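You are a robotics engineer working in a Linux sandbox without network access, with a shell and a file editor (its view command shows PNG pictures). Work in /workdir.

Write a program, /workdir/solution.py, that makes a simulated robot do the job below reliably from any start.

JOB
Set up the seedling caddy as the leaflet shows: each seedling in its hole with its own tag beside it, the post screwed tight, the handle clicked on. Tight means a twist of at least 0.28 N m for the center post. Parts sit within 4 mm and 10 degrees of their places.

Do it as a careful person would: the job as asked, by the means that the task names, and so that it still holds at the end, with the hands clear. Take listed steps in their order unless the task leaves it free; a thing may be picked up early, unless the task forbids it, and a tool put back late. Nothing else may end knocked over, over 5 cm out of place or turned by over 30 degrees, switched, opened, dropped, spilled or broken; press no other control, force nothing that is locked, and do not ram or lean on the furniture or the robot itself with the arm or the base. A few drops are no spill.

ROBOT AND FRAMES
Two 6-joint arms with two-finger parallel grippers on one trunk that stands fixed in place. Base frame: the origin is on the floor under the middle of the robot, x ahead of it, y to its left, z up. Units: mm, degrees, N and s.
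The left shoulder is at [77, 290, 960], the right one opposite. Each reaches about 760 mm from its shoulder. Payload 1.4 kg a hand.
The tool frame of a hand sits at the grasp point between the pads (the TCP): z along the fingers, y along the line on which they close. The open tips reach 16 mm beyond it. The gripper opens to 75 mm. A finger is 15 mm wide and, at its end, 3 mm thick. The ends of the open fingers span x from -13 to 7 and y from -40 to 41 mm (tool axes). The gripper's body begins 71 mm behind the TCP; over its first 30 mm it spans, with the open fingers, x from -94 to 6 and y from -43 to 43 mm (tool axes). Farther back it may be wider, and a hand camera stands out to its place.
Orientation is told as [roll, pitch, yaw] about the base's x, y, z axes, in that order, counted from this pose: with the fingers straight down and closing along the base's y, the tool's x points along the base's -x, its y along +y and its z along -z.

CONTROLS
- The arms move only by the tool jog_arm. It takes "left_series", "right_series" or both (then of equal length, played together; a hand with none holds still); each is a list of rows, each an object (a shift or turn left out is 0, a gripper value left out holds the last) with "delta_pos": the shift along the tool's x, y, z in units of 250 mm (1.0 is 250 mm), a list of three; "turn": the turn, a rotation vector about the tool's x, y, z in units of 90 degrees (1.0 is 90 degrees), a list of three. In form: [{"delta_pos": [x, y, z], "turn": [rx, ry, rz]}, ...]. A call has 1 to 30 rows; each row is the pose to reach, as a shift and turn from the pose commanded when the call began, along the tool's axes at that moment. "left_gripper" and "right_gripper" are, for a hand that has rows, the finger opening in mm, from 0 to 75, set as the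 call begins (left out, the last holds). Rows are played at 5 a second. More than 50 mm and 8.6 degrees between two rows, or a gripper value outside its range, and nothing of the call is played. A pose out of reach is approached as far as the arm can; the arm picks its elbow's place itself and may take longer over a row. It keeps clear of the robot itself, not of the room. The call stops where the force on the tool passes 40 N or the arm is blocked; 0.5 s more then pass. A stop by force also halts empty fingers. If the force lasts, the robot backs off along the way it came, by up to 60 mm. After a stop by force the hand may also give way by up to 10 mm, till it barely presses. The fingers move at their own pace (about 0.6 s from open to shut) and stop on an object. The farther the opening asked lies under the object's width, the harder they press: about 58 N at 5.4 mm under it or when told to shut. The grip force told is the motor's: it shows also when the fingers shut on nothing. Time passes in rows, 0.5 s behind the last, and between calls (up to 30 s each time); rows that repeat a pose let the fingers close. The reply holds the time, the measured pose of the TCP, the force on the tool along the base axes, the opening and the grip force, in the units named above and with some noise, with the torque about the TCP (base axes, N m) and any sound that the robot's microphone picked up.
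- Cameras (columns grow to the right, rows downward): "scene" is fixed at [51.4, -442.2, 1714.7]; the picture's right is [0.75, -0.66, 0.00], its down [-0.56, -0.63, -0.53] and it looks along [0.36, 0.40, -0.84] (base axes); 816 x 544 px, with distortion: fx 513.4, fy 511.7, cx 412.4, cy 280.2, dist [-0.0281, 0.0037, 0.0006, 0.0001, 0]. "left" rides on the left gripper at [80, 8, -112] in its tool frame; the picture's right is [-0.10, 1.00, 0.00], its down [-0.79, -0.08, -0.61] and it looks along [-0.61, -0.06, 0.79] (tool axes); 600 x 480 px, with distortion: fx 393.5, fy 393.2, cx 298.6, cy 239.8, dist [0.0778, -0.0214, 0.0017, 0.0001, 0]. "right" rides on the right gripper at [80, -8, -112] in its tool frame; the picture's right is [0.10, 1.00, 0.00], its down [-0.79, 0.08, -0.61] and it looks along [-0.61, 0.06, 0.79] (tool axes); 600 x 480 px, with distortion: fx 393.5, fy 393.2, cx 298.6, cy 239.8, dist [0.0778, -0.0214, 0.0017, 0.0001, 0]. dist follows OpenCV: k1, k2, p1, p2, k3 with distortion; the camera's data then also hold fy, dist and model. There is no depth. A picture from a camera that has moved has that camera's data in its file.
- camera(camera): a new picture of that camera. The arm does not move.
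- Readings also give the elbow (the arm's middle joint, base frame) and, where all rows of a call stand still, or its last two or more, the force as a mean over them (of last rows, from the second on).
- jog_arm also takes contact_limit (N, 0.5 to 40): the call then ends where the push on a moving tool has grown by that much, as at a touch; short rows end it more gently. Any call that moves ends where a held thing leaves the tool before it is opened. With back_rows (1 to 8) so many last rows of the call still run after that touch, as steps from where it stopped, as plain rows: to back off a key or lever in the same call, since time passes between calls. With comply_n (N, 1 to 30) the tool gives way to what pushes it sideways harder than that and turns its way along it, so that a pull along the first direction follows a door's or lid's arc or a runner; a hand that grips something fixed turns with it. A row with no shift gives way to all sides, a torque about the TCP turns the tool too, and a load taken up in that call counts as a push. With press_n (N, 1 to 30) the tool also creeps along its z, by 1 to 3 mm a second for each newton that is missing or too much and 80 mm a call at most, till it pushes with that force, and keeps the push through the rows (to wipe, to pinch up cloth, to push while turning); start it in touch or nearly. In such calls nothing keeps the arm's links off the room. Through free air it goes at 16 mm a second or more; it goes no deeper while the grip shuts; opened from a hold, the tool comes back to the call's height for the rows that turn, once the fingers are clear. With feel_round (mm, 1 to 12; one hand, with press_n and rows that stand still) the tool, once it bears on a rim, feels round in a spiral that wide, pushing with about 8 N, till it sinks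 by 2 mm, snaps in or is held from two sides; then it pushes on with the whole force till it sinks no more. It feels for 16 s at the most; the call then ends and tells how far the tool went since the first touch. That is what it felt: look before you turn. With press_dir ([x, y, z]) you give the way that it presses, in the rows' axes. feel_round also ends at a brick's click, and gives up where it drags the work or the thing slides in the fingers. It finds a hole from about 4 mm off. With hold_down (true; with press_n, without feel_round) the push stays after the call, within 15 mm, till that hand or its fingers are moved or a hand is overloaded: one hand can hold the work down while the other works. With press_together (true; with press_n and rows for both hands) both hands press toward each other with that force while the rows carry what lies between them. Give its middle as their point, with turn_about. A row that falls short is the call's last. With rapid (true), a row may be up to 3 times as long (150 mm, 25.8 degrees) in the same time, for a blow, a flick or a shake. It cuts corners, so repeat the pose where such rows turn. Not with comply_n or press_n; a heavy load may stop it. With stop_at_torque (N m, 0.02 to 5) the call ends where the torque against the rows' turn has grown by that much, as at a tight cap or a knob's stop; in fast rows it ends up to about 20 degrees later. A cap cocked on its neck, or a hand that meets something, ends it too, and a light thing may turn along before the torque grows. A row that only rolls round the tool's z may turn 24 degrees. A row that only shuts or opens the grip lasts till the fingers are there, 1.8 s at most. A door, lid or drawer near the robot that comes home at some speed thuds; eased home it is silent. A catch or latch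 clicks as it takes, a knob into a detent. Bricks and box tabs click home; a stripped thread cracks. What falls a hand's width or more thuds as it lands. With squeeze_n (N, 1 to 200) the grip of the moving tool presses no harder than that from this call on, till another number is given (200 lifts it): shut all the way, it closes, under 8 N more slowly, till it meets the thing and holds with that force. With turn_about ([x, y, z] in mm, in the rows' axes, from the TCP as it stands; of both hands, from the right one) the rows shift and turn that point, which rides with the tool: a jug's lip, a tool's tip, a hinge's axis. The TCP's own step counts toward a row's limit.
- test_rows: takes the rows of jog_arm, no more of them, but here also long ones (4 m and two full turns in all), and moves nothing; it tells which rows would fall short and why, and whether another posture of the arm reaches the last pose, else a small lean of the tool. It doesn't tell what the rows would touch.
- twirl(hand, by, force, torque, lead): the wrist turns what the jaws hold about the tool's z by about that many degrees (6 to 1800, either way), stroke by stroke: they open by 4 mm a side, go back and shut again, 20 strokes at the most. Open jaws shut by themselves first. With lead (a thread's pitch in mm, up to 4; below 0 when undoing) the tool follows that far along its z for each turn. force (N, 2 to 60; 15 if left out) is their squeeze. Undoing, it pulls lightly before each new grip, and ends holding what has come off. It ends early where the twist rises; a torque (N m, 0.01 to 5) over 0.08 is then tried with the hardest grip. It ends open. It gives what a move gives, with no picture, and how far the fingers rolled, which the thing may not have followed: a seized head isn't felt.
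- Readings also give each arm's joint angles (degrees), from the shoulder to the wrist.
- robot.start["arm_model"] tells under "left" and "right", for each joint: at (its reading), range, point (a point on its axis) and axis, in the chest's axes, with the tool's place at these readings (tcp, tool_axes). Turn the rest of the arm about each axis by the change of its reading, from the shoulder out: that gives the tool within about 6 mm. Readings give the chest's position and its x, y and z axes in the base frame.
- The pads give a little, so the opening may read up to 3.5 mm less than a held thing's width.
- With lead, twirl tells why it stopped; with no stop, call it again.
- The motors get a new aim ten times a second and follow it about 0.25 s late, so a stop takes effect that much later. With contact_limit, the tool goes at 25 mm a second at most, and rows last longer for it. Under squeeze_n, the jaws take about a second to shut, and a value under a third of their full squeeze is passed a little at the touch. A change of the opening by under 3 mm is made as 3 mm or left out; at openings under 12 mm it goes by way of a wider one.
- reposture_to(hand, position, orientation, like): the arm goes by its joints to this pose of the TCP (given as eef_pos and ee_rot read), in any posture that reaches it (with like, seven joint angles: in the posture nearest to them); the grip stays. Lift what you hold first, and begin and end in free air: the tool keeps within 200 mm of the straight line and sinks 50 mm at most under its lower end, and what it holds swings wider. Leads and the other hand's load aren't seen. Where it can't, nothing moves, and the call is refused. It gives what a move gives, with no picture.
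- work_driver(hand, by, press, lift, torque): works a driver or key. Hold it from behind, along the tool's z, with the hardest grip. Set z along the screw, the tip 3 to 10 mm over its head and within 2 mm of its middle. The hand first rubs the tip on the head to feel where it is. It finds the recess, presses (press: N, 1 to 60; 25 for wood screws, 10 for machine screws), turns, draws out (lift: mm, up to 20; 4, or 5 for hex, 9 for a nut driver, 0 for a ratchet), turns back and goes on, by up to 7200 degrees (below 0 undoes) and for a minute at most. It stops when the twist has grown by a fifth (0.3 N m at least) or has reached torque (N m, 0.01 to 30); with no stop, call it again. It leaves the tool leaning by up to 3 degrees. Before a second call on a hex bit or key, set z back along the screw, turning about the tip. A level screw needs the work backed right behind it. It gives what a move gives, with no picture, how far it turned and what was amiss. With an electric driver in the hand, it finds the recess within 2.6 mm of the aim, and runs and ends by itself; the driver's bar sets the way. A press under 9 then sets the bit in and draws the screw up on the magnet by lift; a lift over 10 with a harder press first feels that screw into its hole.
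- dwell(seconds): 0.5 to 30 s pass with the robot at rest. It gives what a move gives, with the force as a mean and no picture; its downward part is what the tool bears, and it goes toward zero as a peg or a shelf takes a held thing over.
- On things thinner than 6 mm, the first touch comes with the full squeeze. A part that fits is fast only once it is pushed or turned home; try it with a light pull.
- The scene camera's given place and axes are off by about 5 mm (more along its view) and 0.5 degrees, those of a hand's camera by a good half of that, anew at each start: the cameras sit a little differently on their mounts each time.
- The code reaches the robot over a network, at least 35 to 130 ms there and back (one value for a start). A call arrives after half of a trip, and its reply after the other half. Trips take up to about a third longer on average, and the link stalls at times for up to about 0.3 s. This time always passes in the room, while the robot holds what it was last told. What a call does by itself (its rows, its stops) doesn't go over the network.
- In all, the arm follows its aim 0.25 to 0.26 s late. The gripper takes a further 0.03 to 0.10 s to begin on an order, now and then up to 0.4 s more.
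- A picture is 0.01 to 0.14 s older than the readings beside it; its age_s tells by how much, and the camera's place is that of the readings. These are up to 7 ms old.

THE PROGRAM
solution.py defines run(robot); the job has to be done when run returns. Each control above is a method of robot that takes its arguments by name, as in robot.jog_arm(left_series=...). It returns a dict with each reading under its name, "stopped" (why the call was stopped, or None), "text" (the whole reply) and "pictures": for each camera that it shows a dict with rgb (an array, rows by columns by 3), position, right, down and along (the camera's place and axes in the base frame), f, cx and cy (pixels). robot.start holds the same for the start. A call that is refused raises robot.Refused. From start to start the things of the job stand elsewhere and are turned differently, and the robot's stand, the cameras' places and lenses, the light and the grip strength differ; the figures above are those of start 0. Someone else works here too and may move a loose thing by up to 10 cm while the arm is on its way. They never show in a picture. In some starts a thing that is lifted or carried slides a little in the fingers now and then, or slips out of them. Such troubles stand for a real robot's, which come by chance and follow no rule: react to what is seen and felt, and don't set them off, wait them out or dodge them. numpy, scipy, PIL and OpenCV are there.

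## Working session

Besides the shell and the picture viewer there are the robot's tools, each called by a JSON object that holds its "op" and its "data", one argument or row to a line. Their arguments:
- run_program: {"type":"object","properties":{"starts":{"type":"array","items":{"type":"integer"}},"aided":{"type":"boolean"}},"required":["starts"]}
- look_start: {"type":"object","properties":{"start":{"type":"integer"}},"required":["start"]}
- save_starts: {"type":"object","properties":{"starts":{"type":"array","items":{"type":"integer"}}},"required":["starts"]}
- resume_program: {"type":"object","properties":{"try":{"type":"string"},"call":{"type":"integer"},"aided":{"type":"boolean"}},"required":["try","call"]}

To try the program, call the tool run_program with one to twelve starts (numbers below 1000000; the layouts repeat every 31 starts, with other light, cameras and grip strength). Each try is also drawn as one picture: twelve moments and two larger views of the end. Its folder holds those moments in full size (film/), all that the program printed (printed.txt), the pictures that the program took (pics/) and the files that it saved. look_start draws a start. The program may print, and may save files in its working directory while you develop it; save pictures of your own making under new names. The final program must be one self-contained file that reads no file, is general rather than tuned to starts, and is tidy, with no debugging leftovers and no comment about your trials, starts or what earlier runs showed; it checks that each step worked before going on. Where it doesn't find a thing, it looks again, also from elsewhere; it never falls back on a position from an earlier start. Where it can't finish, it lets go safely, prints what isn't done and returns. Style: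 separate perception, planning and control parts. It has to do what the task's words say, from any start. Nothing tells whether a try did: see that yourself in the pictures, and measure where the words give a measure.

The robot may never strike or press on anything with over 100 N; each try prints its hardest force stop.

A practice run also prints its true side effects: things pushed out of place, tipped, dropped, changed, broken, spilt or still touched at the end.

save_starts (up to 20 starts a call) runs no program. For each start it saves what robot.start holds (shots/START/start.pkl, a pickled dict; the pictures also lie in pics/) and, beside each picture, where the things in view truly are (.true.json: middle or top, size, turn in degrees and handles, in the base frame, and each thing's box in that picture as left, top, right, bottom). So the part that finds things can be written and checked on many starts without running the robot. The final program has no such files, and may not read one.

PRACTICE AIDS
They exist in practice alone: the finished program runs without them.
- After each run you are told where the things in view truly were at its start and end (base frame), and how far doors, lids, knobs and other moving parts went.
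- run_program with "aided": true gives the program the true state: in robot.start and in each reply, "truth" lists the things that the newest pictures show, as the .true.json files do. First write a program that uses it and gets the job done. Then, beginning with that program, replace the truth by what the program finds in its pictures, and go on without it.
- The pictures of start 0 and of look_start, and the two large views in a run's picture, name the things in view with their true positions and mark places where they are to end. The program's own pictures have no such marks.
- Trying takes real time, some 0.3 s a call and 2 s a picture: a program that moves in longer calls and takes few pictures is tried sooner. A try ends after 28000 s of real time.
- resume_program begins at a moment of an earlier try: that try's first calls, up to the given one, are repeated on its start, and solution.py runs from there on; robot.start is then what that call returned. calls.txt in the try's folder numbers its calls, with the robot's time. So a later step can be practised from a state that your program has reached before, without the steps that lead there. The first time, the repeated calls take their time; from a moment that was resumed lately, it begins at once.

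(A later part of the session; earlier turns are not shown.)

```bash
cd /workdir/dev/src; cat 10_basics* 20_shapes* 30_kinematics*
```

```text
"""Sets up the seedling caddy: plate, seedlings, tags, center post, carry handle.

The file has five parts: the shapes of the things, the arms' kinematics, perception, planning and
control. The job at the end puts them together. Units are mm, degrees, N and s; poses are 4 x 4 matrices.
"""
import functools
import itertools
from dataclasses import dataclass, field

import cv2
import numpy as np
from scipy.spatial import ConvexHull
from scipy.spatial.transform import Rotation

X, Y, Z = np.eye(3)


def rot(axis, degrees):
    """Rotation matrix about a unit axis; an array of angles gives a stack of matrices."""
    return turn(np.multiply.outer(degrees, axis))


def turn(vector):
    """Rotation matrix (or stack) for a rotation vector in degrees."""
    vector = np.asarray(vector, float)
    flat = Rotation.from_rotvec(vector.reshape(-1, 3), degrees=True).as_matrix()
    return flat.reshape(vector.shape[:-1] + (3, 3))


def turn_of(matrix):
    """Rotation vector in degrees of a rotation matrix or pose."""
    flat = Rotation.from_matrix(matrix[..., :3, :3].reshape(-1, 3, 3)).as_rotvec(degrees=True)
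    return flat.reshape(matrix.shape[:-2] + (3,))


def pose(place=(0, 0, 0), axes=np.eye(3)):
    place, axes = np.asarray(place, float), np.asarray(axes, float)
    out = np.zeros(np.broadcast_shapes(place.shape[:-1], axes.shape[:-2]) + (4, 4))
    out[..., :3, :3], out[..., :3, 3], out[..., 3, 3] = axes, place, 1
    return out


def inverse(frame):
    back = np.swapaxes(frame[..., :3, :3], -1, -2)
    return pose(-(back @ frame[..., :3, 3:])[..., 0], back)


def carry(frame, points):
    """Points (n x 3, or one) given in a frame, told in the frame's parent."""
    points = np.asarray(points, float)
    if points.ndim == 1:
        return frame[..., :3, :3] @ points + frame[..., :3, 3]
    return points @ np.swapaxes(frame[..., :3, :3], -1, -2) + frame[..., None, :3, 3]


def shifted(frame, shift):
    return pose(shift) @ frame


def nudged(frame, change):
    """The frame shifted by change[:3] and turned about its own origin by change[3:], in parent axes."""
    change = np.asarray(change, float)
    return pose(frame[..., :3, 3] + change[..., :3], turn(change[..., 3:]) @ frame[..., :3, :3])


def change_between(start, end):
    """The inverse of nudged."""
    turned = end[..., :3, :3] @ np.swapaxes(start[..., :3, :3], -1, -2)
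    return np.concatenate([end[..., :3, 3] - start[..., :3, 3], turn_of(turned)], -1)


def length(vectors):
    return np.linalg.norm(vectors, axis=-1)


def unit(vectors):
    return vectors / np.maximum(length(vectors), 1e-12)[..., None]


def angle_between(first, second):
    return np.degrees(np.arccos(np.clip(np.sum(unit(first) * unit(second), -1), -1, 1)))


def heading(vector):
    return np.degrees(np.arctan2(vector[..., 1], vector[..., 0]))


def wrapped(degrees, period=360):
    return (degrees + period / 2) % period - period / 2


def spread_of(shift, angle):
    """Covariance of a pose change from deviations in mm and degrees, one or three of each."""
    return np.diag(np.concatenate([np.broadcast_to(shift, 3), np.broadcast_to(angle, 3)]) ** 2.0)


class Trouble(Exception):
    """A step could not be done."""


# ---------------------------------------------------------------------------------------------------
# Shapes: the things, the bench and the hand, each as convex solids in a frame of its own
# ---------------------------------------------------------------------------------------------------

BOARD_TOP, TABLE_TOP = 750.0, 740.0
TRAY_FLOOR, PLATE_SEAT, STUD_TIP = 4.0, 29.5, 59.4
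HUB_TOP, SOCKET_TOP = 18.0, 12.0
POST_SHOULDER, POST_TOP = 94.0, 106.0
FINGERTIP = 15.0
KINDS = ("mustard", "collard", "kohlrabi")
# The leaflet's view from above: each hole's place on the plate and its seedling, far row first.
LEAFLET = {(43, 80): "mustard", (43, 0): "collard", (43, -80): "kohlrabi",
           (-43, 80): "collard", (-43, 0): "kohlrabi", (-43, -80): "mustard"}
SOCKETS = {(85 * np.sign(x), y): kind for (x, y), kind in LEAFLET.items()}
TAG_HOLDERS = [(x, y) for x in (-155, -105) for y in (-190, -275, -360)]
FINGERS_DOWN = np.diag([-1.0, 1.0, -1.0])
ASKEW = spread_of((8, 8, 4), 10)


def ring(radius, height, count=32):
    angles = (np.arange(count) + 0.5) * 2 * np.pi / count
    return np.column_stack([radius * np.cos(angles), radius * np.sin(angles), np.full(count, height)])


def lathe(*profile, count=32):
    return np.vstack([ring(radius, height, count) for radius, height in profile])


def rounded(half_x, half_y, radius, height):
    """The corners of a rectangle with rounded corners, anticlockwise."""
    angles = np.radians(np.add.outer([0, 90, 180, 270], np.linspace(0, 90, 6)).ravel())
    centres = np.repeat([[1, 1], [-1, 1], [-1, -1], [1, -1]], 6, 0) * [half_x - radius, half_y - radius]
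    return np.column_stack([centres + radius * np.column_stack([np.cos(angles), np.sin(angles)]),
                            np.full(24, height)])


def box(*spans):
    return np.array(list(itertools.product(*spans)), float)


class Solid:
    """A convex piece. With a colour, its outline is looked for in pictures; a soft one hides nothing."""

    def __init__(self, corners, colour=None, soft=False):
        self.corners, self.colour, self.soft = corners, colour, soft
        self.hull = ConvexHull(corners)
        self.planes = np.unique(self.hull.equations.round(4), axis=0)
        self.centre = (corners.min(0) + corners.max(0)) / 2
        self.radius = length(corners - self.centre).max()

    def surface(self, spacing):
        """Evenly strewn points of the surface, each followed by its normal."""
        triangles = self.corners[self.hull.simplices]
        areas = length(np.cross(triangles[:, 1] - triangles[:, 0], triangles[:, 2] - triangles[:, 0])) / 2
        count = max(8, int(areas.sum() / spacing ** 2))
        chosen = np.searchsorted(np.cumsum(areas), (np.arange(count) + 0.5) * areas.sum() / count)
        shares = np.random.default_rng(0).dirichlet(np.ones(3), count)
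        return np.hstack([np.einsum("nk,nkd->nd", shares, triangles[chosen]), self.hull.equations[chosen, :3]])

    def skin(self, spacing):
        """Points on the edges and faces, for clearance tests."""
        ends = self.corners[self.hull.simplices[:, [[0, 1], [1, 2], [2, 0]]]].reshape(-1, 2, 3)
        lines = [np.linspace(a, b, int(length(b - a) / spacing) + 2) for a, b in ends]
        points = np.vstack([self.corners, *lines, self.surface(spacing)[:, :3]])
        first = np.unique(np.floor(points / spacing), axis=0, return_index=True)[1]
        return points[np.sort(first)]


def crease(loop, spacing, hole=False, facing=0, at=(0, 0)):
    """Samples on the edge of a level face: point, way out of the face, and when they count.

    With facing 1 they count only where the way out leads toward the camera, with -1 only elsewhere.
    """
    steps = np.roll(loop, -1, 0) - loop
    marks = np.concatenate([[0], np.cumsum(length(steps))])
    along = np.arange(spacing / 2, marks[-1], spacing)
    index = np.searchsorted(marks, along) - 1
    points = loop[index] + unit(steps[index]) * (along - marks[index])[:, None] + (*at, 0)
    return np.column_stack([points, np.cross(unit(steps[index]), -Z if hole else Z), np.full(len(points), facing)])


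@dataclass
class Patch:
    """Points with normals at which a colour should show (sign 1) or should not (sign -1)."""
    colour: str
    spots: np.ndarray
    weight: float = 1.0
    sign: int = 1
    rimmed: bool = False


def level(points):
    return np.hstack([points, np.tile(Z, (len(points), 1))])


def painted(solids, spacing):
    return Patch(solids[0].colour, np.vstack([solid.surface(spacing) for solid in solids]), rimmed=True)


@dataclass
class Rest:
    """A way to lie on a level support, how the thing looks then, a point by which a search begins, and the leeway."""
    tilt: float
    patches: list
    key: tuple
    key_colour: str
    spread: np.ndarray
    steady: bool = True


def hand_axes(azimuth, tilt, roll=0.0):
    """Fingers down, then leaned so that they point toward the azimuth with the camera low."""
    return rot(Z, azimuth) @ rot(Y, -np.asarray(tilt, float)) @ rot(X, roll) @ FINGERS_DOWN


def grips(axes, centre, depth):
    """Tool poses whose fingertips reach so far past a point between the pads."""
    return pose(centre - axes[..., 2] * (FINGERTIP - depth), axes).reshape(-1, 4, 4)


def grid(*ranges):
    return [values.ravel() for values in np.meshgrid(*ranges, indexing="ij")]


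@dataclass(eq=False)
class Shape:
    name: str
    solids: list
    rests: list = field(default_factory=list)
    creases: dict = field(default_factory=dict)
    period: float = 180.0
    grasps: np.ndarray = None
    width: float = 0.0
    gap: float = 8.0
    squeeze: float = 200.0
    kind_colours: tuple = ()
    kind_spots: np.ndarray = None

    def __post_init__(self):
        self.corners = np.vstack([solid.corners for solid in self.solids if not solid.soft])
        self.centre = (self.corners.min(0) + self.corners.max(0)) / 2
        self.radius = length(self.corners - self.centre).max()

    def skin(self):
        return np.vstack([solid.skin(min(12.0, self.radius / 7)) for solid in self.solids])

    def resting(self, tilt, yaws):
        """Poses on the plane z = 0 with the middle over the origin."""
        axes = rot(Z, yaws) @ rot(Y, -tilt)
        lowest = (self.corners @ rot(Y, -tilt)[2]).min()
        return pose(-(axes @ self.centre) * (1, 1, 0) - lowest * Z, axes)


def tray_shape():
    """Origin: on the board, under the stud."""
    pan = Solid(np.vstack([rounded(97, 121, 12, 0), rounded(97.6, 121.5, 12, 25.1)]))
    stud = Solid(lathe((3.8, 25.4), (3.8, STUD_TIP - 1), (3.2, STUD_TIP), count=16), "steel")
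    patches = [Patch("green", level(crease(rounded(83, 107, 12, 20), 25)[:, :3])),
               Patch("green", level(crease(rounded(116, 140, 12, 20), 25)[:, :3]), sign=-1)]
    rest = Rest(0, patches, (0, 0, 20), "green", spread_of((40, 40, 0.3), (0.05, 0.05, 8)))
    creases = {"green": crease(rounded(97.85, 121.75, 12, 25.1), 4, facing=-1),
               "rim": crease(rounded(97.4, 121.3, 12, 25.1), 4, facing=1)}
    return Shape("tray", [pan, stud], [rest], creases)


def plate_shape():
    """Origin: the middle of the top face."""
    outline = rounded(98, 122, 12.3, 0)
    solids = [Solid(np.vstack([outline, outline - 4 * Z])), Solid(lathe((12.1, 0), (12.1, HUB_TOP), count=16)),
              Solid(box((-93, 93), (-117, 117), (-11, -4)), soft=True)]
    solids += [Solid(box((-4.6, 4.6), (-9.2, 9.2), (0, SOCKET_TOP)) + (*at, 0)) for at in SOCKETS]
    creases = [crease(outline, 5), crease(ring(12.1, HUB_TOP), 3, facing=1)]
    creases += [crease(ring(22.55, 0, 64), 4, hole=True, at=at) for at in LEAFLET]
    creases += [crease(rounded(2.05, 6.55, 0.1, SOCKET_TOP), 2.5, hole=True, at=at) for at in SOCKETS]
    around = np.vstack([ring(31, 0, 10) + (*at, 0) for at in LEAFLET])
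    within = np.vstack([ring(15, -2, 7) + (*at, 0) for at in LEAFLET])
    patches = [Patch("pale", level(around)), Patch("pale", level(within), sign=-1),
               Patch("pale", level(crease(rounded(91, 115, 12, 0), 35)[:, :3]), 0.4),
               Patch("pale", level(crease(rounded(106, 130, 12, -4), 35)[:, :3]), 0.4, sign=-1)]
    azimuths, tilts = grid(np.arange(0, 360, 10), np.arange(-10, 46, 5))
    heights = 4 + 7 * np.abs(np.sin(np.radians(tilts))) + 7 * np.cos(np.radians(tilts))
    grasps = grips(hand_axes(azimuths, tilts), np.outer(heights, Z), 7)
    plate = Shape("plate", solids, [Rest(0, patches, (0, 0, 0), "any", spread_of((20, 20, 3), (3, 3, 8)))], {"pale": np.vstack(creases)}, 180, grasps, 24.2)
    plate.corners = np.vstack([plate.corners, solids[2].corners])
    return plate


def cup_shape():
    """Origin: the middle of the bottom."""
    body = Solid(lathe((17.5, 0), (25.2, 47)), "pale")
    plant = Solid(lathe((4, 47), (22, 72), (18, 88), count=10), soft=True)
    creases = [crease(ring(22.5, 47, 64), 2.5, hole=True), crease(ring(25.3, 47, 64), 4, facing=1)]
    leaves = np.vstack([ring(1, 56, 2), ring(4, 66, 4), ring(10, 74, 6), ring(12, 81, 6)])
    foliage = Patch("leaf", np.hstack([leaves, 0 * leaves]), 0.5)
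    soil = Patch("soil", level(np.vstack([ring(18, 45, 12), ring(10, 45, 6)])))
    standing = [soil, foliage, Patch("soil", level(np.vstack([ring(25, 47, 14), ring(29, 44, 14)])), sign=-1),
                Patch("pale", level(ring(24, 47, 16)), 0.5)]
    lying = [painted([body], 8), foliage, Patch("leaf", body.surface(14), 0.3, sign=-1)]
    rests = [Rest(0, standing, (0, 0, 45), "soil", spread_of((8, 8, 0.5), 0.7)), Rest(80.6, lying, (0, 0, 74), "leaf", ASKEW)]
    grasps = grips(hand_axes(*grid(np.arange(0, 360, 15), np.arange(-10, 121, 5))), 44 * Z, 9)
    return Shape("seedling", [body, plant], rests, {"pale": np.vstack(creases)}, 0, grasps, width=50.4, gap=6.0,
                 squeeze=6.0, kind_colours=("lime", "sage", "purple"), kind_spots=leaves)


def tag_shape():
    """Origin: the end of the stem; the face looks along x."""
    outline = rounded(19, 11, 4, 0)[:, [2, 0, 1]] + 45 * Z
    head = Solid(np.vstack([outline - 1.5 * X, outline + 1.5 * X]), "tag")
    stem = Solid(box((-1.5, 1.5), (-6, 6), (0, 35)), "tag")
    rests = [Rest(tilt, [painted([head, stem], 3.5)], (0, 0, 45), "tag", spread_of((8, 8, 1), (2.5, 2.5, 8)), False) for tilt in (0, 90)]
    grasps = grips(hand_axes(*grid([0, 180], np.arange(-30, 126, 5))), 47 * Z, 9)
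    return Shape("tag", [head, stem], rests, grasps=grasps, width=38.0, gap=6.0, squeeze=25.0,
                 kind_colours=("yellow", "blue", "purple"), kind_spots=box((0,), (-15, -8, 0, 8, 15), (37, 53)))


def post_shape():
    """Origin: the mouth of the threaded bore."""
    shaft = Solid(lathe((9, 0), (9, 72)), "green")
    head = Solid(lathe((9, 70), (13.2, 74), (13.2, POST_SHOULDER)), "green")
    spigot = Solid(lathe((6, POST_SHOULDER), (6, POST_TOP - 1.2), (4.8, POST_TOP)), "green")
    solids = [shaft, head, spigot]
    rests = [Rest(tilt, [painted(solids, 6)], (0, 0, 50), "green", ASKEW, tilt > 0) for tilt in (87, 0)]
    grasps = grips(hand_axes(*grid(np.arange(0, 360, 15), np.arange(-115, 116, 5))), 82 * Z, 6)
    return Shape("post", solids, rests, period=0, grasps=grasps, width=25.5)


def handle_shape():
    """Origin: the mouth of the socket; the bar runs along y."""
    bar = Solid(lathe((6.5, -40), (9, -37), (9, 37), (6.5, 40))[:, [0, 2, 1]] + 28 * Z, "red")
    socket = Solid(lathe((12, 0), (12, 16), (9, 26)), "red")
    rests = [Rest(tilt, [painted([bar, socket], 5)], (0, 0, 28), "red", ASKEW, tilt > 0) for tilt in (104, 0)]
    ends, rounds, leans = grid([90, -90], np.arange(-130, 131, 5), [-20, -10, 0, 10, 20, 30])
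    axes = rot(Y, rounds) @ hand_axes(ends, leans)
    grasps = grips(axes, np.outer(24 * np.sign(ends), Y) + 28 * Z, 3)
    return Shape("handle", [bar, socket], rests, grasps=grasps, width=18.0, gap=6.0)


def bench_shape():
    """The board with its tag holders and peg, the table, and room for what else stands there. Origin: the tray's."""
    board = box((-195, 155), (-430, 430), (TABLE_TOP - BOARD_TOP, 0))
    table = box((-400, 600), (-1200, 900), (-200, TABLE_TOP - BOARD_TOP))
    peg = lathe((4, 0), (4, 13), count=8) + (-145, 210, 0)
    holders = [box((-5, 5), (-9.5, 9.5), (0, 18)) + (*at, 0) for at in TAG_HOLDERS]
    leaflet = np.vstack([box((180, 500), (-350, 185), (-10,)), box((285, 500), (-350, 185), (265,))])
    neighbours = box((20, 600), (-1200, -660), (-10, 220))
    return Shape("bench", [Solid(corners) for corners in (board, table, peg, *holders, leaflet, neighbours)])


TRAY, PLATE, CUP, TAG, POST, HANDLE = (tray_shape(), plate_shape(), cup_shape(), tag_shape(), post_shape(),
                                       handle_shape())
BENCH = bench_shape()
LEAFLET_FACE = np.array([(x, y, z) for x, z in ((190, -10), (295, 260)) for y in (-345, 180)], float)
TRUNK = Shape("trunk", [Solid(box((-200, 170), (-440, 440), (745, 860))),
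                        *(Solid(lathe((70, 845), (70, 1000), count=12) + (60, y, 0)) for y in (-300, 300))])

# One finger in the tool's frame, with y counted from its pad.
FINGER_EDGE = np.array([(6.7, 24.8, -55.2), (6.4, 7.3, -12.7), (6.3, 2.65, 13.9), (6.3, 0, 14.9), (-7, 0, 14.6),
                        (-35.8, 0, -25.1)])
FINGER = [Solid(np.vstack([box((-7, 6.4), (0, 2.7), (FINGERTIP,)), box((-27, 6.4), (0, 7.3), (-12.7,))])),
          Solid(np.vstack([box((-27, 6.4), (0, 7.3), (-12.7,)), box((-60, 6.7), (0, 24.8), (-55.2, -71))]))]
PALM = [Solid(box((-94, 6), (-43, 43), (-101, -71))), Solid(lathe((40, -200), (40, -101), count=12) - 44 * X),
        Solid(box((0, 70), (-10, 10), (-135, -108)))]
CAMERA_SKIN = np.vstack([ring(21 * np.cos(rise), 21 * np.sin(rise), 9) for rise in np.radians([-70, -35, 0, 35, 70])])
FINGER_SKIN = np.vstack([FINGER[0].corners, FINGER[0].skin(5), FINGER[1].skin(9)])
PALM_SKIN = np.vstack([np.vstack([solid.corners, solid.skin(16)]) for solid in PALM])


def on_both_fingers(points, opening):
    outer = points + opening / 2 * Y
    return np.stack([outer, outer * (1, -1, 1)])


def hand_skin(side, opening):
    return np.vstack([*on_both_fingers(FINGER_SKIN, opening), PALM_SKIN, CAMERA_SKIN + (80, 8 * side, -112)])


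# ---------------------------------------------------------------------------------------------------
# Kinematics: six joints an arm; side is 1 for the left arm and -1 for the right
# ---------------------------------------------------------------------------------------------------

SIDES = {"left": 1, "right": -1}
LOWEST = np.array([-148, -88, 22, -88, 2, -118.0])
HIGHEST = np.array([173, 118, 175, 88, 178, 118.0])
UPPER_ARM, FOREARM, WRIST_DROP = 264.0, np.array([245.0, 0, 60.0]), 74.0
WRIST_TO_TOOL = np.array([-44, 0, -166.3])


def shoulder(side):
    return np.array([60.0, 300.0 * side, 960.0])


def links(side, joints):
    """The frames of the six links and of the tool."""
    q = np.moveaxis(np.asarray(joints, float), -1, 0)
    steps = [pose(shoulder(side), rot(Z, -side * q[0])), pose(20 * X, rot(Y, q[1])),
             pose(UPPER_ARM * Z, rot(Y, q[2] - 90)), pose(FOREARM, rot(Y, q[3] - 90)),
             pose(-WRIST_DROP * Z, rot(X, side * (q[4] - 90))), pose(axes=rot(Z, side * q[5])),
             pose(WRIST_TO_TOOL, FINGERS_DOWN)]
    return list(itertools.accumulate(steps, np.matmul))


def tool_at(side, joints):
    return links(side, joints)[-1]


def joints_for(side, frames):
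    """Joint angles for tool poses. A pose out of reach gives a straight elbow, which is out of range."""
    wrist = carry(frames, WRIST_TO_TOOL) - shoulder(side)
    swing = heading(wrist)
    local = rot(Z, -swing) @ frames[..., :3, :3] @ FINGERS_DOWN
    pitch = np.arctan2(local[..., 0, 2], local[..., 2, 2])
    sway = np.degrees(np.arcsin(np.clip(-local[..., 1, 2], -1, 1)))
    roll = np.degrees(np.arctan2(local[..., 1, 0], local[..., 1, 1]))
    out = length(wrist[..., :2]) - 20 + WRIST_DROP * np.sin(pitch)
    up = wrist[..., 2] + WRIST_DROP * np.cos(pitch)
    span, fore = np.maximum(np.hypot(out, up), 1), length(FOREARM)
    bend = np.arccos(np.clip((span ** 2 - UPPER_ARM ** 2 - fore ** 2) / (2 * UPPER_ARM * fore), -1, 1))
    lift = np.degrees(np.arctan2(out, up) - np.arctan2(fore * np.sin(bend), UPPER_ARM + fore * np.cos(bend)))
    elbow = np.degrees(bend + np.arctan2(FOREARM[2], FOREARM[0]))
    return np.stack([-side * swing, lift, elbow, np.degrees(pitch) + 180 - lift - elbow, 90 + side * sway,
                     side * roll], -1)


def room_left(joints):
    """Degrees to the nearest end of a joint's range."""
    return np.minimum(joints - LOWEST, HIGHEST - joints).min(-1)


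def joint_axes(side, joints):
    """Each joint's axis and a point on it."""
    frames = np.stack(links(side, joints)[:6], -3)
    local = np.array([-side * Z, Y, Y, Y, side * X, side * Z])
    return np.einsum("...jab,jb->...ja", frames[..., :3, :3], local), frames[..., :3, 3]


def joint_torques(side, joints, point, force, torque=np.zeros(3)):
    """The joint torques (N m) that amount to a force at a point and a torque."""
    axes, pivots = joint_axes(side, joints)
    return np.sum(axes * (np.cross(np.asarray(point)[..., None, :] - pivots, force) / 1000 + torque), -1)
```

```bash
cd /workdir/dev/src; cat 40_perception* 45_calibration*
```

```text
# ---------------------------------------------------------------------------------------------------
# Perception: colours give a thing's rough pose, its edges the exact one
# ---------------------------------------------------------------------------------------------------

RAIL_ROW = 368
EDGE_NOISE = 0.9


def step_up(values, edge, width=0.08):
    return np.clip(0.5 + (values - edge) / (2 * width), 0, 1)


def colour_share(colour, rgb):
    """How much (0 to 1) pixels look like a colour, whatever the light."""
    if colour == "tag":
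        return np.maximum.reduce([colour_share(name, rgb) for name in TAG.kind_colours])
    if colour == "leaf":
        return np.maximum.reduce([colour_share(name, rgb) for name in CUP.kind_colours])
    if colour == "vivid":
        return np.maximum.reduce([colour_share(name, rgb) for name in ("tag", "leaf", "red")])
    red, green, blue = np.moveaxis(np.log(np.maximum(rgb, 0) + 6), -1, 0)
    over_red, over_green = green - red, blue - green
    if colour == "green":
        return step_up(over_red, 0.11, 0.06) * step_up(-over_green, 0.05)
    if colour == "sage":
        return step_up(over_red, 0.11, 0.06) * step_up(-over_green, 0.05) * step_up(over_green, -0.72)
    if colour == "lime":
        return step_up(over_red, -0.02, 0.04) * step_up(-over_green, 0.72)
    if colour == "yellow":
        return step_up(over_red, -0.55) * step_up(-over_red, 0.02, 0.04) * step_up(-over_green, 0.95, 0.15)
    if colour == "blue":
        return step_up(over_red + over_green, -0.05, 0.3) * step_up(over_green, -0.25) * step_up(-red, -5.1) * step_up(over_red, -0.15)
    if colour == "purple":
        return step_up(-over_red, 0.27) * step_up(over_green, -0.08)
    return step_up(-over_red, 0.72) * step_up(-over_green, -0.1)


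def is_edge_of(colour, inner, outer):
    """Whether the colours just inside and just outside suit an edge of a face of this colour."""
    if colour == "pale":
        return (inner[..., 2] > 1.07 * outer[..., 2] + 2) & (colour_share("vivid", inner) < 0.5)
    if colour == "finger":
        return (outer.sum(-1) > 1.3 * inner.sum(-1)) & (inner.max(-1) < 125)
    if colour == "rim":
        return (inner[..., 1] > 1.07 * outer[..., 1]) & (colour_share("green", inner) > 0.5)
    if colour == "steel":
        return is_edge_of("green", outer, inner)
    if colour == "green":
        inside, outside = ((side[..., 1] + 6) / (np.maximum(side[..., 0], 0) + 6) for side in (inner, outer))
        return (inside > 1.02) & (inside > 1.12 * outside) & (outside < 1.15)
    inside = colour_share(colour, inner)
    return (inside > 0.45) & (colour_share(colour, outer) < inside - 0.4)


class View:
    """A hand camera's picture without its distortion, and the pose from which it was taken."""

    def __init__(self, picture):
        self.lens = np.array([[picture["f"], 0, picture["cx"]], [0, picture["fy"], picture["cy"]], [0, 0, 1]])
        self.size = np.array(picture["rgb"].shape[1::-1])
        columns, rows = cv2.initUndistortRectifyMap(self.lens, np.array(picture["dist"], float), None, self.lens,
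                                                    tuple(self.size), cv2.CV_32FC1)
        flat = cv2.remap(picture["rgb"].astype(np.float32), columns, rows, cv2.INTER_LANCZOS4,
                         borderMode=cv2.BORDER_REPLICATE)
        self.rgb = cv2.GaussianBlur(flat, (0, 0), 0.7)
        self.free = (columns > 2) & (columns < self.size[0] - 3) & (rows > 2) & (rows < RAIL_ROW)
        self.free[[0, 1, -1]] = self.free[:, [0, 1, -2, -1]] = False
        self.frame = np.eye(4)
        self.shares = {}

    @property
    def eye(self):
        return self.frame[:3, 3]

    def rays(self, points):
        return (points - self.eye) @ (self.frame[:3, :3] @ self.lens.T)

    def pixels(self, points):
        rays = self.rays(points)
        return np.where(rays[..., 2:] > 10, rays[..., :2] / np.maximum(rays[..., 2:], 10), -1e4)

    def pick(self, image, pixels):
        cells = np.clip(pixels + 0.5, 0, self.size - 1).astype(np.int32)
        return image[cells[..., 1], cells[..., 0]]

    def shows(self, points):
        return self.pick(self.free, self.pixels(points))

    def covered(self, point_sets, margin=0):
        """The pixels within the outlines of convex sets of points."""
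        mask = np.zeros(self.free.shape, np.uint8)
        for points in point_sets:
            pixels = self.pixels(points[self.rays(points)[:, 2] > 10])
            if len(pixels) > 2:
                cv2.fillConvexPoly(mask, cv2.convexHull(np.round(pixels * 8).astype(np.int32)), 1, shift=3)
        return cv2.dilate(mask, np.ones((2 * margin + 1,) * 2)) > 0

    def hide_fingers(self, tool, opening):
        self.free &= ~self.covered([carry(tool, corners) for solid in FINGER
                                    for corners in on_both_fingers(solid.corners, opening)], 3)

    def contrast(self):
        """The log of each pixel's blue against that of its surroundings."""
        blue, free = np.log(np.maximum(self.rgb[..., 2], 0) + 10), self.free.astype(np.float32)
        around = cv2.blur(cv2.blur(blue * free, (51, 51)), (51, 51))
        return blue - around / np.maximum(cv2.blur(cv2.blur(free, (51, 51)), (51, 51)), 1e-3)

    def share(self, colour):
        if colour not in self.shares:
            if colour == "any":
                share = np.ones(self.free.shape)
            elif colour == "pale":
                share = step_up(self.contrast(), 0.02, 0.12) * (1 - self.share("vivid"))
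            elif colour == "soil":
                share = step_up(-cv2.medianBlur(self.contrast(), 5), 0.2, 0.12)
                share = np.where(self.share("vivid") > 0.5, 0.4, share)
            else:
                share = colour_share(colour, self.rgb)
            self.shares[colour] = share.astype(np.float32)
        return self.shares[colour]


def blocked(eye, points, placed, beyond=False):
    """Which points lie behind one of the placed solids; with beyond, also those in front of one."""
    hit = np.zeros(len(points), bool)
    ways, distances = unit(points - eye), length(points - eye)
    for solid, frame in placed:
        near = np.flatnonzero(~hit & (length(np.cross(ways, carry(frame, solid.centre) - eye)) < solid.radius))
        if solid.soft or not near.size:
            continue
        heights = solid.planes[:, :3] @ carry(inverse(frame), eye) + solid.planes[:, 3] + (-0.6 if beyond else 0.3)
        rates = ways[near] @ frame[:3, :3] @ solid.planes[:, :3].T
        crossings = -heights / np.where(np.abs(rates) < 1e-9, 1e-9, rates)
        enters = np.where(rates < 0, crossings, 0).max(1)
        leaves = np.where(rates >= 0, crossings, np.inf).min(1)
        hit[near] = (enters < leaves) & (beyond | (enters < distances[near] - 1))
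    return hit


def perpendicular(vectors):
    return unit(np.stack([vectors[..., 1], -vectors[..., 0]], -1))


def outline_of(view, corners, spacing=4.0):
    """Points on the outline of a convex solid, and the outline's normals in the picture."""
    pixels = view.pixels(corners)
    if pixels.min() < -3000:
        return np.zeros((0, 3)), np.zeros((0, 2))
    order = cv2.convexHull(pixels.astype(np.float32), returnPoints=False)[:, 0]
    following = np.roll(order, -1)
    steps = pixels[following] - pixels[order]
    marks = np.concatenate([[0], np.cumsum(length(steps))])
    along = np.arange(spacing / 2, marks[-1], spacing)
    index = np.searchsorted(marks, along) - 1
    shares = ((along - marks[index]) / length(steps[index]))[:, None]
    return corners[order[index]] * (1 - shares) + corners[following[index]] * shares, perpendicular(steps[index])


def creases_of(view, creases, frame, own):
    """Points on the edges of a thing's level faces that it does not hide itself, and their normals."""
    points, ways, up = carry(frame, creases[:, :3]), creases[:, 3:6] @ frame[:3, :3].T, frame[:3, 2]
    toward, pixels = unit(view.eye - points), view.pixels(points)
    normals = perpendicular(view.pixels(points + 0.1 * np.cross(up, ways)) - pixels)
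    normals *= np.sign(np.sum(normals * (view.pixels(points + 0.1 * ways) - pixels), 1))[:, None]
    counts = (toward @ up > 0.2) & ((creases[:, 6] == 0) | (np.sum(toward * ways, 1) * creases[:, 6] > 0.03) & (up[2] > 0.6))
    counts &= ~blocked(view.eye, points + 0.3 * up, own)
    return points[counts], normals[counts]


def edges_of(view, shape, frame, placed):
    """The edges of a thing that should be in sight: points, their normals in the picture, and their colours."""
    own = [(solid, frame) for solid in shape.solids]
    parts = [(*creases_of(view, creases, frame, own), colour) for colour, creases in shape.creases.items()]
    for solid in shape.solids:
        if solid.colour and (solid.colour != "pale" or frame[2, 2] < 0.6):
            points, normals = outline_of(view, carry(frame, solid.corners))
            free = ~blocked(view.eye, points, [pair for pair in own if pair[0] is not solid and pair[0].colour], True)
            parts.append((points[free], normals[free], solid.colour))
    points, normals = (np.vstack([part[column] for part in parts]) for column in (0, 1))
    colours = np.repeat([part[2] for part in parts], [len(part[0]) for part in parts])
    pixels = view.pixels(points)
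    seen = view.pick(view.free, pixels + normals) & view.pick(view.free, pixels - 2 * normals)
    seen &= (colours != "pale") | (view.pick(view.share("vivid"), pixels - 2 * normals) < 0.5)
    seen[seen] = ~blocked(view.eye, points[seen], placed)
    return points[seen], normals[seen], colours[seen]


def finger_edges(view, tool, opening):
    counts = (14, 10, 1, 4, 16)
    runs = [np.linspace(start, end, count + 2)[1:-1] for start, end, count in zip(FINGER_EDGE, FINGER_EDGE[1:], counts)]
    ahead = np.vstack(runs) + 0.01 * np.repeat(np.diff(FINGER_EDGE, axis=0), counts, 0)
    points, ahead = (carry(tool, on_both_fingers(row, opening).reshape(-1, 3)) for row in (np.vstack(runs), ahead))
    normals = perpendicular(view.pixels(ahead) - view.pixels(points)) * np.repeat([-1, 1], sum(counts))[:, None]
    seen = view.shows(points)
    return points[seen], normals[seen], np.full(seen.sum(), "finger")


def nearest_edges(view, pixels, normals, reach, colours):
    """How far along each normal a suitable edge lies, and whether there is one."""
    offsets = np.arange(-np.ceil(reach.max()) - 2.5, np.ceil(reach.max()) + 2.6, 0.5)
    lines = pixels[:, None] + offsets[:, None] * normals[:, None]
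    profiles = sum(cv2.remap(view.rgb, (lines + aside * perpendicular(normals)[:, None]).astype(np.float32), None,
                             cv2.INTER_LINEAR, borderMode=cv2.BORDER_REPLICATE) for aside in (-1.2, 0, 1.2)) / 3
    inner, outer, offsets = profiles[:, 3:-5], profiles[:, 5:-3], offsets[5:-5]
    # The cross product of two colours is blind to shadows.
    by_brightness = np.isin(colours, ("pale", "rim", "finger"))[:, None]
    slopes = np.where(by_brightness, length(inner - outer), length(np.cross(inner, outer)) / 25)
    before, here, after = slopes[:, :-2], slopes[:, 1:-1], slopes[:, 2:]
    suitable = (here >= before) & (here > after) & (here > 2.5) & (np.abs(offsets) <= reach[:, None])
    suitable &= view.pick(view.free, lines[:, 5:-5])
    for colour in set(colours):
        peaks = suitable & (colours == colour)[:, None]
        suitable[peaks] = is_edge_of(colour, profiles[:, 1:-9][peaks], profiles[:, 9:-1][peaks])
    merits = suitable * np.sqrt(here) * np.exp(-0.5 * (offsets / (0.8 * reach[:, None] + 0.01)) ** 2)
    best = (np.arange(len(pixels)), merits.argmax(1))
    between = 0.25 * (before - after)[best] / np.minimum((before - 2 * here + after)[best], -1e-6)
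    return offsets[best[1]] + np.clip(between, -0.25, 0.25), suitable[best]


@dataclass
class Fit:
    """A pose from edges, what the picture alone tells of it, and how many edge points were in sight and agreed."""
    frame: np.ndarray
    spread: np.ndarray
    information: np.ndarray
    pull: np.ndarray
    seen: int
    agreed: int

    @property
    def quality(self):
        return self.agreed / max(self.seen, 1)

    @property
    def holds(self):
        return self.agreed >= 16 and self.quality > 0.6


def fit_edges(view, edges, expected, spread, start=None, widest=10):
    """Moves a pose, within its expected spread, till the edges that `edges` gives for it meet those of the picture."""
    frame, stiffness = expected if start is None else start, np.linalg.inv(spread)
    fit = Fit(expected, spread, np.zeros((6, 6)), np.zeros(6), 0, 0)
    for limit in [*np.geomspace(widest, 2, int(2.5 * np.log(widest))), 2]:
        points, normals, colours = edges(frame)
        if len(points) < 8:
            break
        pixels, arms = view.pixels(points), points - frame[:3, 3]
        slopes = np.column_stack([np.sum((view.pixels(points + 0.1 * way) - pixels) * normals, 1) * 10
                                  for way in (X, Y, Z)])
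        slopes = np.hstack([slopes, np.radians(np.cross(arms, slopes))])
        reach = np.clip(3 * np.sqrt(np.einsum("ni,ij,nj->n", slopes, spread, slopes)), 2, limit)
        reach[colours == "rim"] *= limit < 7
        offsets, found = nearest_edges(view, pixels, normals, reach, colours)
        drift, move = change_between(expected, frame), np.zeros(6)
        for scale in (limit / 2, limit / 3, max(limit / 5, 0.6)):
            weights = found / (1 + ((offsets - slopes @ move) / scale) ** 2) / max(EDGE_NOISE, scale / 2) ** 2
            information = slopes.T @ (slopes * weights[:, None])
            pull = slopes.T @ (weights * offsets)
            move = np.linalg.solve(information + stiffness, pull - stiffness @ drift)
        frame = nudged(frame, move)
        agreed = int(np.sum(found & (np.abs(offsets - slopes @ move) < 1.2)))
        fit = Fit(frame, np.linalg.inv(information + stiffness), information, pull - information @ move, len(points),
                  agreed)
    return fit


def fit_shape(view, shape, placed, expected, spread, start=None, widest=10):
    return fit_edges(view, lambda frame: edges_of(view, shape, frame, placed), expected, spread, start, widest)


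class Matcher:
    """Scores many poses of a shape by the colours at the places where its patches would show."""

    def __init__(self, view, explained=()):
        self.view, self.maps = view, {}
        self.open = view.free & ~view.covered(explained, 2)

    def votes(self, colour, points):
        if colour not in self.maps:
            self.maps[colour] = cv2.blur((2 * self.view.share(colour) - 1) * self.open, (3, 3))
        return self.view.pick(self.maps[colour], self.view.pixels(points))

    def score(self, patches, frames):
        """From -1 to 1; what is out of sight counts nothing."""
        total, weight = 0.0, 0.0
        for patch in patches:
            points = carry(frames, patch.spots[:, :3])
            normals = patch.spots[:, 3:] @ np.swapaxes(frames[:, :3, :3], 1, 2)
            facing = np.sum(normals * unit(self.view.eye - frames[:, None, :3, 3]), -1)
            areas = np.maximum(facing, 0) + ~patch.spots[:, 3:].any(1)
            parts = [(patch.sign, points, areas)]
            if patch.rimmed:
                margin = 0.018 * length(self.view.eye - frames[:, None, :3, 3])[..., None]
                parts.append((-1, points + margin * normals, np.maximum(0.35 - np.abs(facing), 0)))
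            for sign, places, shares in parts:
                mean = np.sum(self.votes(patch.colour, places) * shares, 1) / np.maximum(shares.sum(1), 0.5)
                total, weight = total + sign * patch.weight * mean, weight + patch.weight
        return total / weight

    def climb(self, patches, frame, spread, rounds=6):
        """The best pose near a first guess, and its score."""
        random, root = np.random.default_rng(1), np.linalg.cholesky(spread)
        for scale in np.geomspace(1, 0.15, rounds):
            changes = np.vstack([np.zeros(6), scale * random.normal(size=(90, 6)) @ root.T])
            scores = self.score(patches, nudged(frame, changes))
            frame = nudged(frame, changes[np.argsort(-scores)[:5]].mean(0))
        return frame, self.score(patches, frame[None])[0]

    def search(self, shape, rest, places, count):
        """The best poses of a shape that rests on one of the places, well apart from each other."""
        round_from_above = rest.tilt == 0 and shape.period == 0
        yaws = np.zeros(1) if round_from_above else np.arange(0, 360 if rest.tilt else shape.period, 12.0)
        poses = shape.resting(rest.tilt, yaws)
        keys = carry(poses, np.array(rest.key, float))
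        places = places[self.votes(rest.key_colour, places + keys[0, 2] * Z) > 0.2]
        if not len(places):
            return []
        poses[:, :2, 3] -= keys[:, :2]
        frames = (pose(places)[:, None] @ poses).reshape(-1, 4, 4)
        sparse = [Patch(p.colour, p.spots[::max(1, len(p.spots) // 60)], p.weight, p.sign, p.rimmed) for p in rest.patches]
        scores = np.concatenate([self.score(sparse, frames[i:i + 2000]) for i in range(0, len(frames), 2000)])
        found, middles = [], carry(frames, shape.centre)
        while len(found) < count and scores.max() > 0.12:
            best = scores.argmax()
            found.append(self.climb(rest.patches, frames[best], spread_of((4, 4, 2), (2, 2, 7))))
            scores[length(middles - middles[best]) < 0.7 * shape.radius] = -1
        return found


def kind_votes(view, shape, frame, placed):
    """How much of each kind's colour shows on a tag or a plant."""
    points = carry(frame, shape.kind_spots)
    points = points[view.shows(points) & ~blocked(view.eye, points, placed)]
    votes = np.array([view.pick(view.share(colour), view.pixels(points)).sum() for colour in shape.kind_colours])
    return votes / len(shape.kind_spots)


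@dataclass
class Stance:
    """An arm's joints as read and as commanded, and its opening."""
    side: int
    read: np.ndarray
    command: np.ndarray
    opening: float


def camera_mount(side):
    return pose((80, 8 * side, -111.5), rot(Z, 5.6 * side) @ rot(Y, -37.73) @ rot(Z, 90))


class Calibration:
    """A Kalman filter over what the readings leave open.

    For each arm it holds the joints' offsets and their sag, the pose of the shoulder, the camera's seat, and a small
    rest that fades as the hand moves on. The poses of the two landmarks, tray and plate, follow.
    """
    PLAY = np.array([0.15, 0.01, 0.005, 0.03, 0.06, 0.03])
    ARM_MEAN = [0] * 6 + [0, 1.4, 0.3, 4.9, 7, 0] + [0, 0, -3.8, 0, -1, 0] + [0] * 12
    ARM_SPREAD = ([1, 1, 1, 3, 2, 2.5] + [0.01, 0.3, 0.2, 0.6, 1, 0.01] + [13, 4, 4, 0.15, 0.2, 0.01]
                  + [2.5, 2.5, 3, 0.2, 0.2, 0.2] + [0.35] * 3 + [0.08] * 3)
    OFFSET, SAG, SHOULDER, SEAT, REST = np.split(np.arange(30), 5)
    LANDMARKS = {TRAY: np.arange(60, 66), PLATE: np.arange(66, 72)}
    FIT_SPREAD = spread_of(0.15, 0.06)

    def __init__(self):
        self.state = np.array(2 * self.ARM_MEAN + [0] * 12, float)
        self.spread = np.diag(np.square(2 * self.ARM_SPREAD + [1] * 12))
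        self.origins = {}
        self.last_place = {1: np.zeros(3), -1: np.zeros(3)}

    def part(self, side, which, state=None):
        return (self.state if state is None else state)[..., which + 30 * (side < 0)]

    def stand(self, side, state=None):
        """How the whole arm is displaced."""
        return nudged(pose(shoulder(side)), self.part(side, self.SHOULDER, state)) @ pose(-shoulder(side))

    def joint_errors(self, side, joints, lag=0.0, state=None):
        """True joint angles less their readings; lag is the reading less the command."""
        levers = joint_torques(side, joints, carry(tool_at(side, joints), np.array([-44.0, 0, -110])), -Z)
        sag = self.part(side, self.SAG, state) * levers
        return self.part(side, self.OFFSET, state) + sag + self.PLAY * np.tanh(lag / 0.15) + 0.04 * lag

    def tool(self, stance, state=None):
        joints = stance.read + self.joint_errors(stance.side, stance.read, stance.read - stance.command, state)
        return nudged(self.stand(stance.side, state) @ tool_at(stance.side, joints), self.part(stance.side, self.REST, state))

    def camera(self, stance, state=None):
        return self.tool(stance, state) @ nudged(camera_mount(stance.side), self.part(stance.side, self.SEAT, state))

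    def readings_for(self, side, frames):
        """What the joints must read for the tool to be truly at these poses."""
        joints = joints_for(side, inverse(self.stand(side)) @ nudged(frames, -self.part(side, self.REST)))
        return joints - self.joint_errors(side, joints - self.part(side, self.OFFSET))

    def landmark(self, shape, state=None):
        return nudged(self.origins[shape], (self.state if state is None else state)[..., self.LANDMARKS[shape]])

    def place_landmark(self, shape, frame, spread):
        """Forgets where a landmark was, and begins anew from this pose."""
        index = self.LANDMARKS[shape]
        self.origins[shape] = frame
        self.state[index] = self.spread[index] = self.spread[:, index] = 0
        self.spread[np.ix_(index, index)] = spread

    def loosen(self, shape, spread):
        """Allows for a landmark having been pushed."""
        self.spread[np.ix_(self.LANDMARKS[shape], self.LANDMARKS[shape])] += spread

    def arrive(self, stance):
        """Lets the rest fade by how far the hand has come since its last picture."""
        place = tool_at(stance.side, stance.read)[:3, 3]
        kept = np.exp(-(length(place - self.last_place[stance.side]) + 10) / 150)
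        self.last_place[stance.side] = place
        rest = self.REST + 30 * (stance.side < 0)
        fade = np.ones(len(self.state))
        fade[rest] = kept
        self.state, self.spread = self.state * fade, self.spread * np.outer(fade, fade)
        self.spread[np.ix_(rest, rest)] += (1 - kept ** 2) * np.diag(np.square(self.ARM_SPREAD[-6:]))

    def appearance(self, view, stance, landmark, state):
        """Where a landmark would seem to be from the view's assumed pose, and how that changes with the state."""
        states = state + 0.01 * np.vstack([np.zeros(len(state)), np.eye(len(state))])
        frames = view.frame @ inverse(self.camera(stance, states)) @ landmark(states)
        return frames[0], change_between(frames[0], frames[1:]).T / 0.01

    def expect(self, view, stance, landmark):
        """A landmark's pose and its spread, as the view should show it. Landmark maps a state to a pose."""
        frame, slopes = self.appearance(view, stance, landmark, self.state)
        return frame, slopes @ self.spread @ slopes.T + self.FIT_SPREAD

    def absorb(self, view, stance, landmark, fit):
        """Takes in a landmark's fit, and corrects the view's pose."""
        softening = np.linalg.inv(np.eye(6) + fit.information @ self.FIT_SPREAD)
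        information, pull, state = softening @ fit.information, softening @ fit.pull, self.state
        for _ in range(3):
            frame, slopes = self.appearance(view, stance, landmark, state)
            gap = change_between(fit.frame, frame) + slopes @ (self.state - state)
            gain = self.spread @ slopes.T @ np.linalg.inv(np.eye(6) + information @ slopes @ self.spread @ slopes.T)
            state = self.state + gain @ (pull - information @ gap)
        spread = self.spread - gain @ information @ slopes @ self.spread
        self.state, self.spread = state, (spread + spread.T) / 2
        view.frame = self.camera(stance)
```

```bash
cd /workdir/dev/src; cat 47_world*
```

```text
STOCK = {TRAY: 1, PLATE: 1, POST: 1, HANDLE: 1, CUP: 6, TAG: 6}


@dataclass(eq=False)
class Thing:
    shape: Shape
    frame: np.ndarray
    spread: np.ndarray
    votes: np.ndarray = field(default_factory=lambda: np.zeros(3))
    last_seen: int = 0
    sightings: int = 0
    doubted: bool = False
    done: bool = False
    in_tool: np.ndarray = None

    @property
    def kind(self):
        return KINDS[self.votes.argmax()] if self.votes.max() > 2 * np.sort(self.votes)[1] + 0.15 else None

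    @property
    def name(self):
        return f"{self.kind} {self.shape.name}" if self.kind else self.shape.name

    @property
    def middle(self):
        return carry(self.frame, self.shape.centre)

    @property
    def tilt(self):
        return angle_between(self.frame[:3, 2], Z)

    @property
    def rest(self):
        return min(self.shape.rests, key=lambda rest: abs(rest.tilt - self.tilt))

    @property
    def is_landmark(self):
        return self.shape in Calibration.LANDMARKS and self.in_tool is None


class World:
    """What the pictures have shown so far."""

    def __init__(self):
        self.calibration = Calibration()
        self.things = []
        self.pictures = 0
        self.finger_fits = {1: 0, -1: 0}
        self.landmark_fits = {1: 0, -1: 0}

    def all(self, shape):
        return [thing for thing in self.things if thing.shape is shape]

    def one(self, shape):
        return next(iter(self.all(shape)), None)

    def lacks(self, shape):
        return sum(not thing.doubted for thing in self.all(shape)) < STOCK[shape]

    def just_saw(self, thing):
        return thing.last_seen == self.pictures

    @property
    def covered(self):
        """Whether the plate lies on the tray."""
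        return any(plate.done for plate in self.all(PLATE))

    @property
    def bench(self):
        """The bench's frame: level, at the tray."""
        tray = self.one(TRAY).frame
        return pose((*tray[:2, 3], BOARD_TOP), rot(Z, wrapped(heading(tray[:3, 0]), 180)))

    @property
    def caddy(self):
        """The frame of the berths: the tray's, told by the plate once that covers it."""
        frame = self.one(PLATE).frame @ pose(-PLATE_SEAT * Z) if self.covered else self.one(TRAY).frame
        return frame @ pose(axes=rot(Z, 180 * (frame[0, 0] < 0)))

    def solids(self, without=()):
        placed = [(solid, thing.frame) for thing in self.things if thing not in without for solid in thing.shape.solids]
        if self.one(TRAY):
            placed += [(solid, self.bench) for solid in BENCH.solids]
        return placed + [(solid, np.eye(4)) for solid in TRUNK.solids]

    def supports(self, spacing):
        """Places all over the bench at which a thing could lie."""
        x, y = grid(np.arange(-280, 230, spacing), np.arange(-620, 560, spacing))
        heights = np.where((np.abs(x + 20) < 175) & (np.abs(y) < 430), 0, TABLE_TOP - BOARD_TOP)
        heights[(np.abs(x) < 98) & (np.abs(y) < 122)] = PLATE_SEAT if self.covered else TRAY_FLOOR
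        return carry(self.bench, np.column_stack([x, y, heights]))

    def put(self, thing, frame, spread):
        """Notes that a thing should now rest at this pose."""
        thing.frame, thing.spread, thing.in_tool, thing.doubted = frame, spread, None, False
        if thing.is_landmark:
            self.calibration.place_landmark(thing.shape, frame, spread)


class Observer:
    """Takes one picture into the world: follows what is known, doubts what has gone, searches for what is missing."""

    def __init__(self, world, view, stance):
        self.world, self.calibration, self.view, self.stance = world, world.calibration, view, stance

    def observe(self):
        world, side = self.world, self.stance.side
        world.pictures += 1
        self.calibration.arrive(self.stance)
        self.view.frame = self.calibration.camera(self.stance)
        self.carry_along()
        if world.finger_fits[side] < 3 and self.stance.opening > 70:
            self.fit_fingers()
        self.view.hide_fingers(self.calibration.tool(self.stance), self.stance.opening)
        if not world.one(TRAY):
            x, y = grid(np.arange(300, 700, 14), np.arange(-250, 400, 14))
            self.search(TRAY, np.column_stack([x, y, np.full(len(x), BOARD_TOP)]))
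        for thing in sorted(world.things, key=lambda thing: list(STOCK).index(thing.shape)):
            if not world.just_saw(thing) and not (thing.shape is TRAY and world.covered):
                self.follow(thing)
        for shape in STOCK:
            if shape is not TRAY and world.lacks(shape) and world.landmark_fits[side] >= 2:
                self.search(shape, world.supports(max(4.0, shape.radius / 14)))

    def carry_along(self):
        for thing in self.world.things:
            if thing.in_tool is not None:
                thing.frame = self.calibration.tool(self.stance) @ thing.in_tool

    def fit_fingers(self):
        landmark = functools.partial(self.calibration.tool, self.stance)
        fit = fit_edges(self.view, lambda tool: finger_edges(self.view, tool, self.stance.opening),
                        *self.calibration.expect(self.view, self.stance, landmark), widest=30)
        if fit.quality > 0.6:
            self.calibration.absorb(self.view, self.stance, landmark, fit)
            self.world.finger_fits[self.stance.side] += 1

    def matcher(self, thing=None):
        """A matcher that is blind to the leaflet and to the other things, but for the plate once it bears them."""
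        others = [other for other in self.world.things if other is not thing and not other.doubted
                  and not (other.is_landmark and self.world.covered)]
        covers = [carry(other.frame, solid.corners) for other in others for solid in other.shape.solids]
        if self.world.one(TRAY):
            covers.append(carry(self.world.bench, LEAFLET_FACE))
        return Matcher(self.view, covers)

    def expect(self, thing):
        """The pose at which a thing should show, and the part of its spread that is due to the calibration."""
        if thing.in_tool is not None:
            return thing.frame, 0 * thing.spread
        if thing.is_landmark:
            return self.calibration.expect(self.view, self.stance, functools.partial(self.calibration.landmark, thing.shape))
        on_tray = inverse(self.calibration.landmark(TRAY)) @ thing.frame
        return self.calibration.expect(self.view, self.stance, lambda states: self.calibration.landmark(TRAY, states) @ on_tray)

    def measure(self, thing, start=None):
        expected, spread = self.expect(thing)
        if thing.in_tool is not None:
            axes = np.kron(np.eye(2), self.calibration.tool(self.stance)[:3, :3])
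            spread = axes @ thing.spread @ axes.T
        elif not thing.is_landmark:
            spread = spread + thing.spread
        placed = self.world.solids(without=[thing])
        fit = fit_shape(self.view, thing.shape, placed, expected, spread, start, 50 if thing.shape is TRAY else 12)
        if fit.quality < 0.7 and fit.seen >= 20 and start is None and thing.shape is not TRAY:
            start = self.matcher(thing).climb(thing.rest.patches, expected, spread)[0]
            fit = max(fit, fit_shape(self.view, thing.shape, placed, expected, spread, start), key=lambda fit: fit.agreed)
        return fit

    def accept(self, thing, fit):
        world = self.world
        thing.last_seen, thing.sightings, thing.doubted = world.pictures, thing.sightings + 1, False
        if thing.is_landmark:
            before = self.calibration.landmark(TRAY)
            self.calibration.absorb(self.view, self.stance, functools.partial(self.calibration.landmark, thing.shape), fit)
            world.landmark_fits[self.stance.side] += fit.agreed > 80
            move = self.calibration.landmark(TRAY) @ inverse(before)
            for other in world.things:
                other.frame = self.calibration.landmark(other.shape) if other.is_landmark else move @ other.frame
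            self.carry_along()
        elif thing.in_tool is not None:
            thing.frame, thing.in_tool = fit.frame, inverse(self.calibration.tool(self.stance)) @ fit.frame
        else:
            loose = fit.spread + self.expect(thing)[1] + spread_of(1.5, 1.5)
            thing.frame, thing.spread = fit.frame, np.linalg.inv(np.linalg.inv(loose) + np.linalg.inv(thing.rest.spread))
        if thing.shape.kind_colours:
            thing.votes = thing.votes + kind_votes(self.view, thing.shape, thing.frame, world.solids(without=[thing]))

    def follow(self, thing):
        fit = self.measure(thing)
        if fit.holds:
            self.accept(thing, fit)
        elif fit.seen >= 25 and fit.quality < 0.5 and thing.shape is not TRAY:
            thing.doubted = True

    def search(self, shape, places):
        world = self.world
        for rest in shape.rests:
            for frame, score in self.matcher().search(shape, rest, places, STOCK[shape] + 1):
                if score > 0.3 and world.lacks(shape) and self.matcher().score(rest.patches, frame[None])[0] > 0.3:
                    middle = carry(frame, shape.centre)
                    support = places[length((places - middle)[:, :2]).argmin(), 2]
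                    laid = shape.resting(rest.tilt, heading(-frame[:3, 2] if rest.tilt else frame[:3, 0]))
                    self.consider(Thing(shape, shifted(laid, (*middle[:2], support)), rest.spread), frame)

    def consider(self, thing, start):
        """Lets a find join the world if its edges bear it out. It takes the place of a doubted thing."""
        world, shape = self.world, thing.shape
        doubted = [other for other in world.all(shape) if other.doubted]
        world.things = [other for other in world.things if other not in doubted]
        fit = fit_shape(self.view, shape, world.solids(), thing.frame, thing.spread + self.vagueness(thing), start,
                        50 if shape is TRAY else 10)
        leafless = shape is CUP and kind_votes(self.view, shape, fit.frame, []).max() < 0.15
        twice = any(length(other.middle - carry(fit.frame, shape.centre)) < 25 for other in world.all(shape))
        if fit.quality > 0.78 and fit.agreed > max(20, shape.radius * 0.7) and not leafless and not twice:
            if len(world.all(shape)) + len(doubted) == STOCK[shape]:
                doubted.remove(min(doubted, key=lambda other: length(other.middle - thing.middle)))
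            world.things.append(thing)
            world.put(thing, thing.frame, thing.spread)
            self.accept(thing, fit)
        world.things += doubted

    def vagueness(self, thing):
        return self.calibration.expect(self.view, self.stance, lambda states: np.tile(thing.frame, (len(states), 1, 1)))[1]
```

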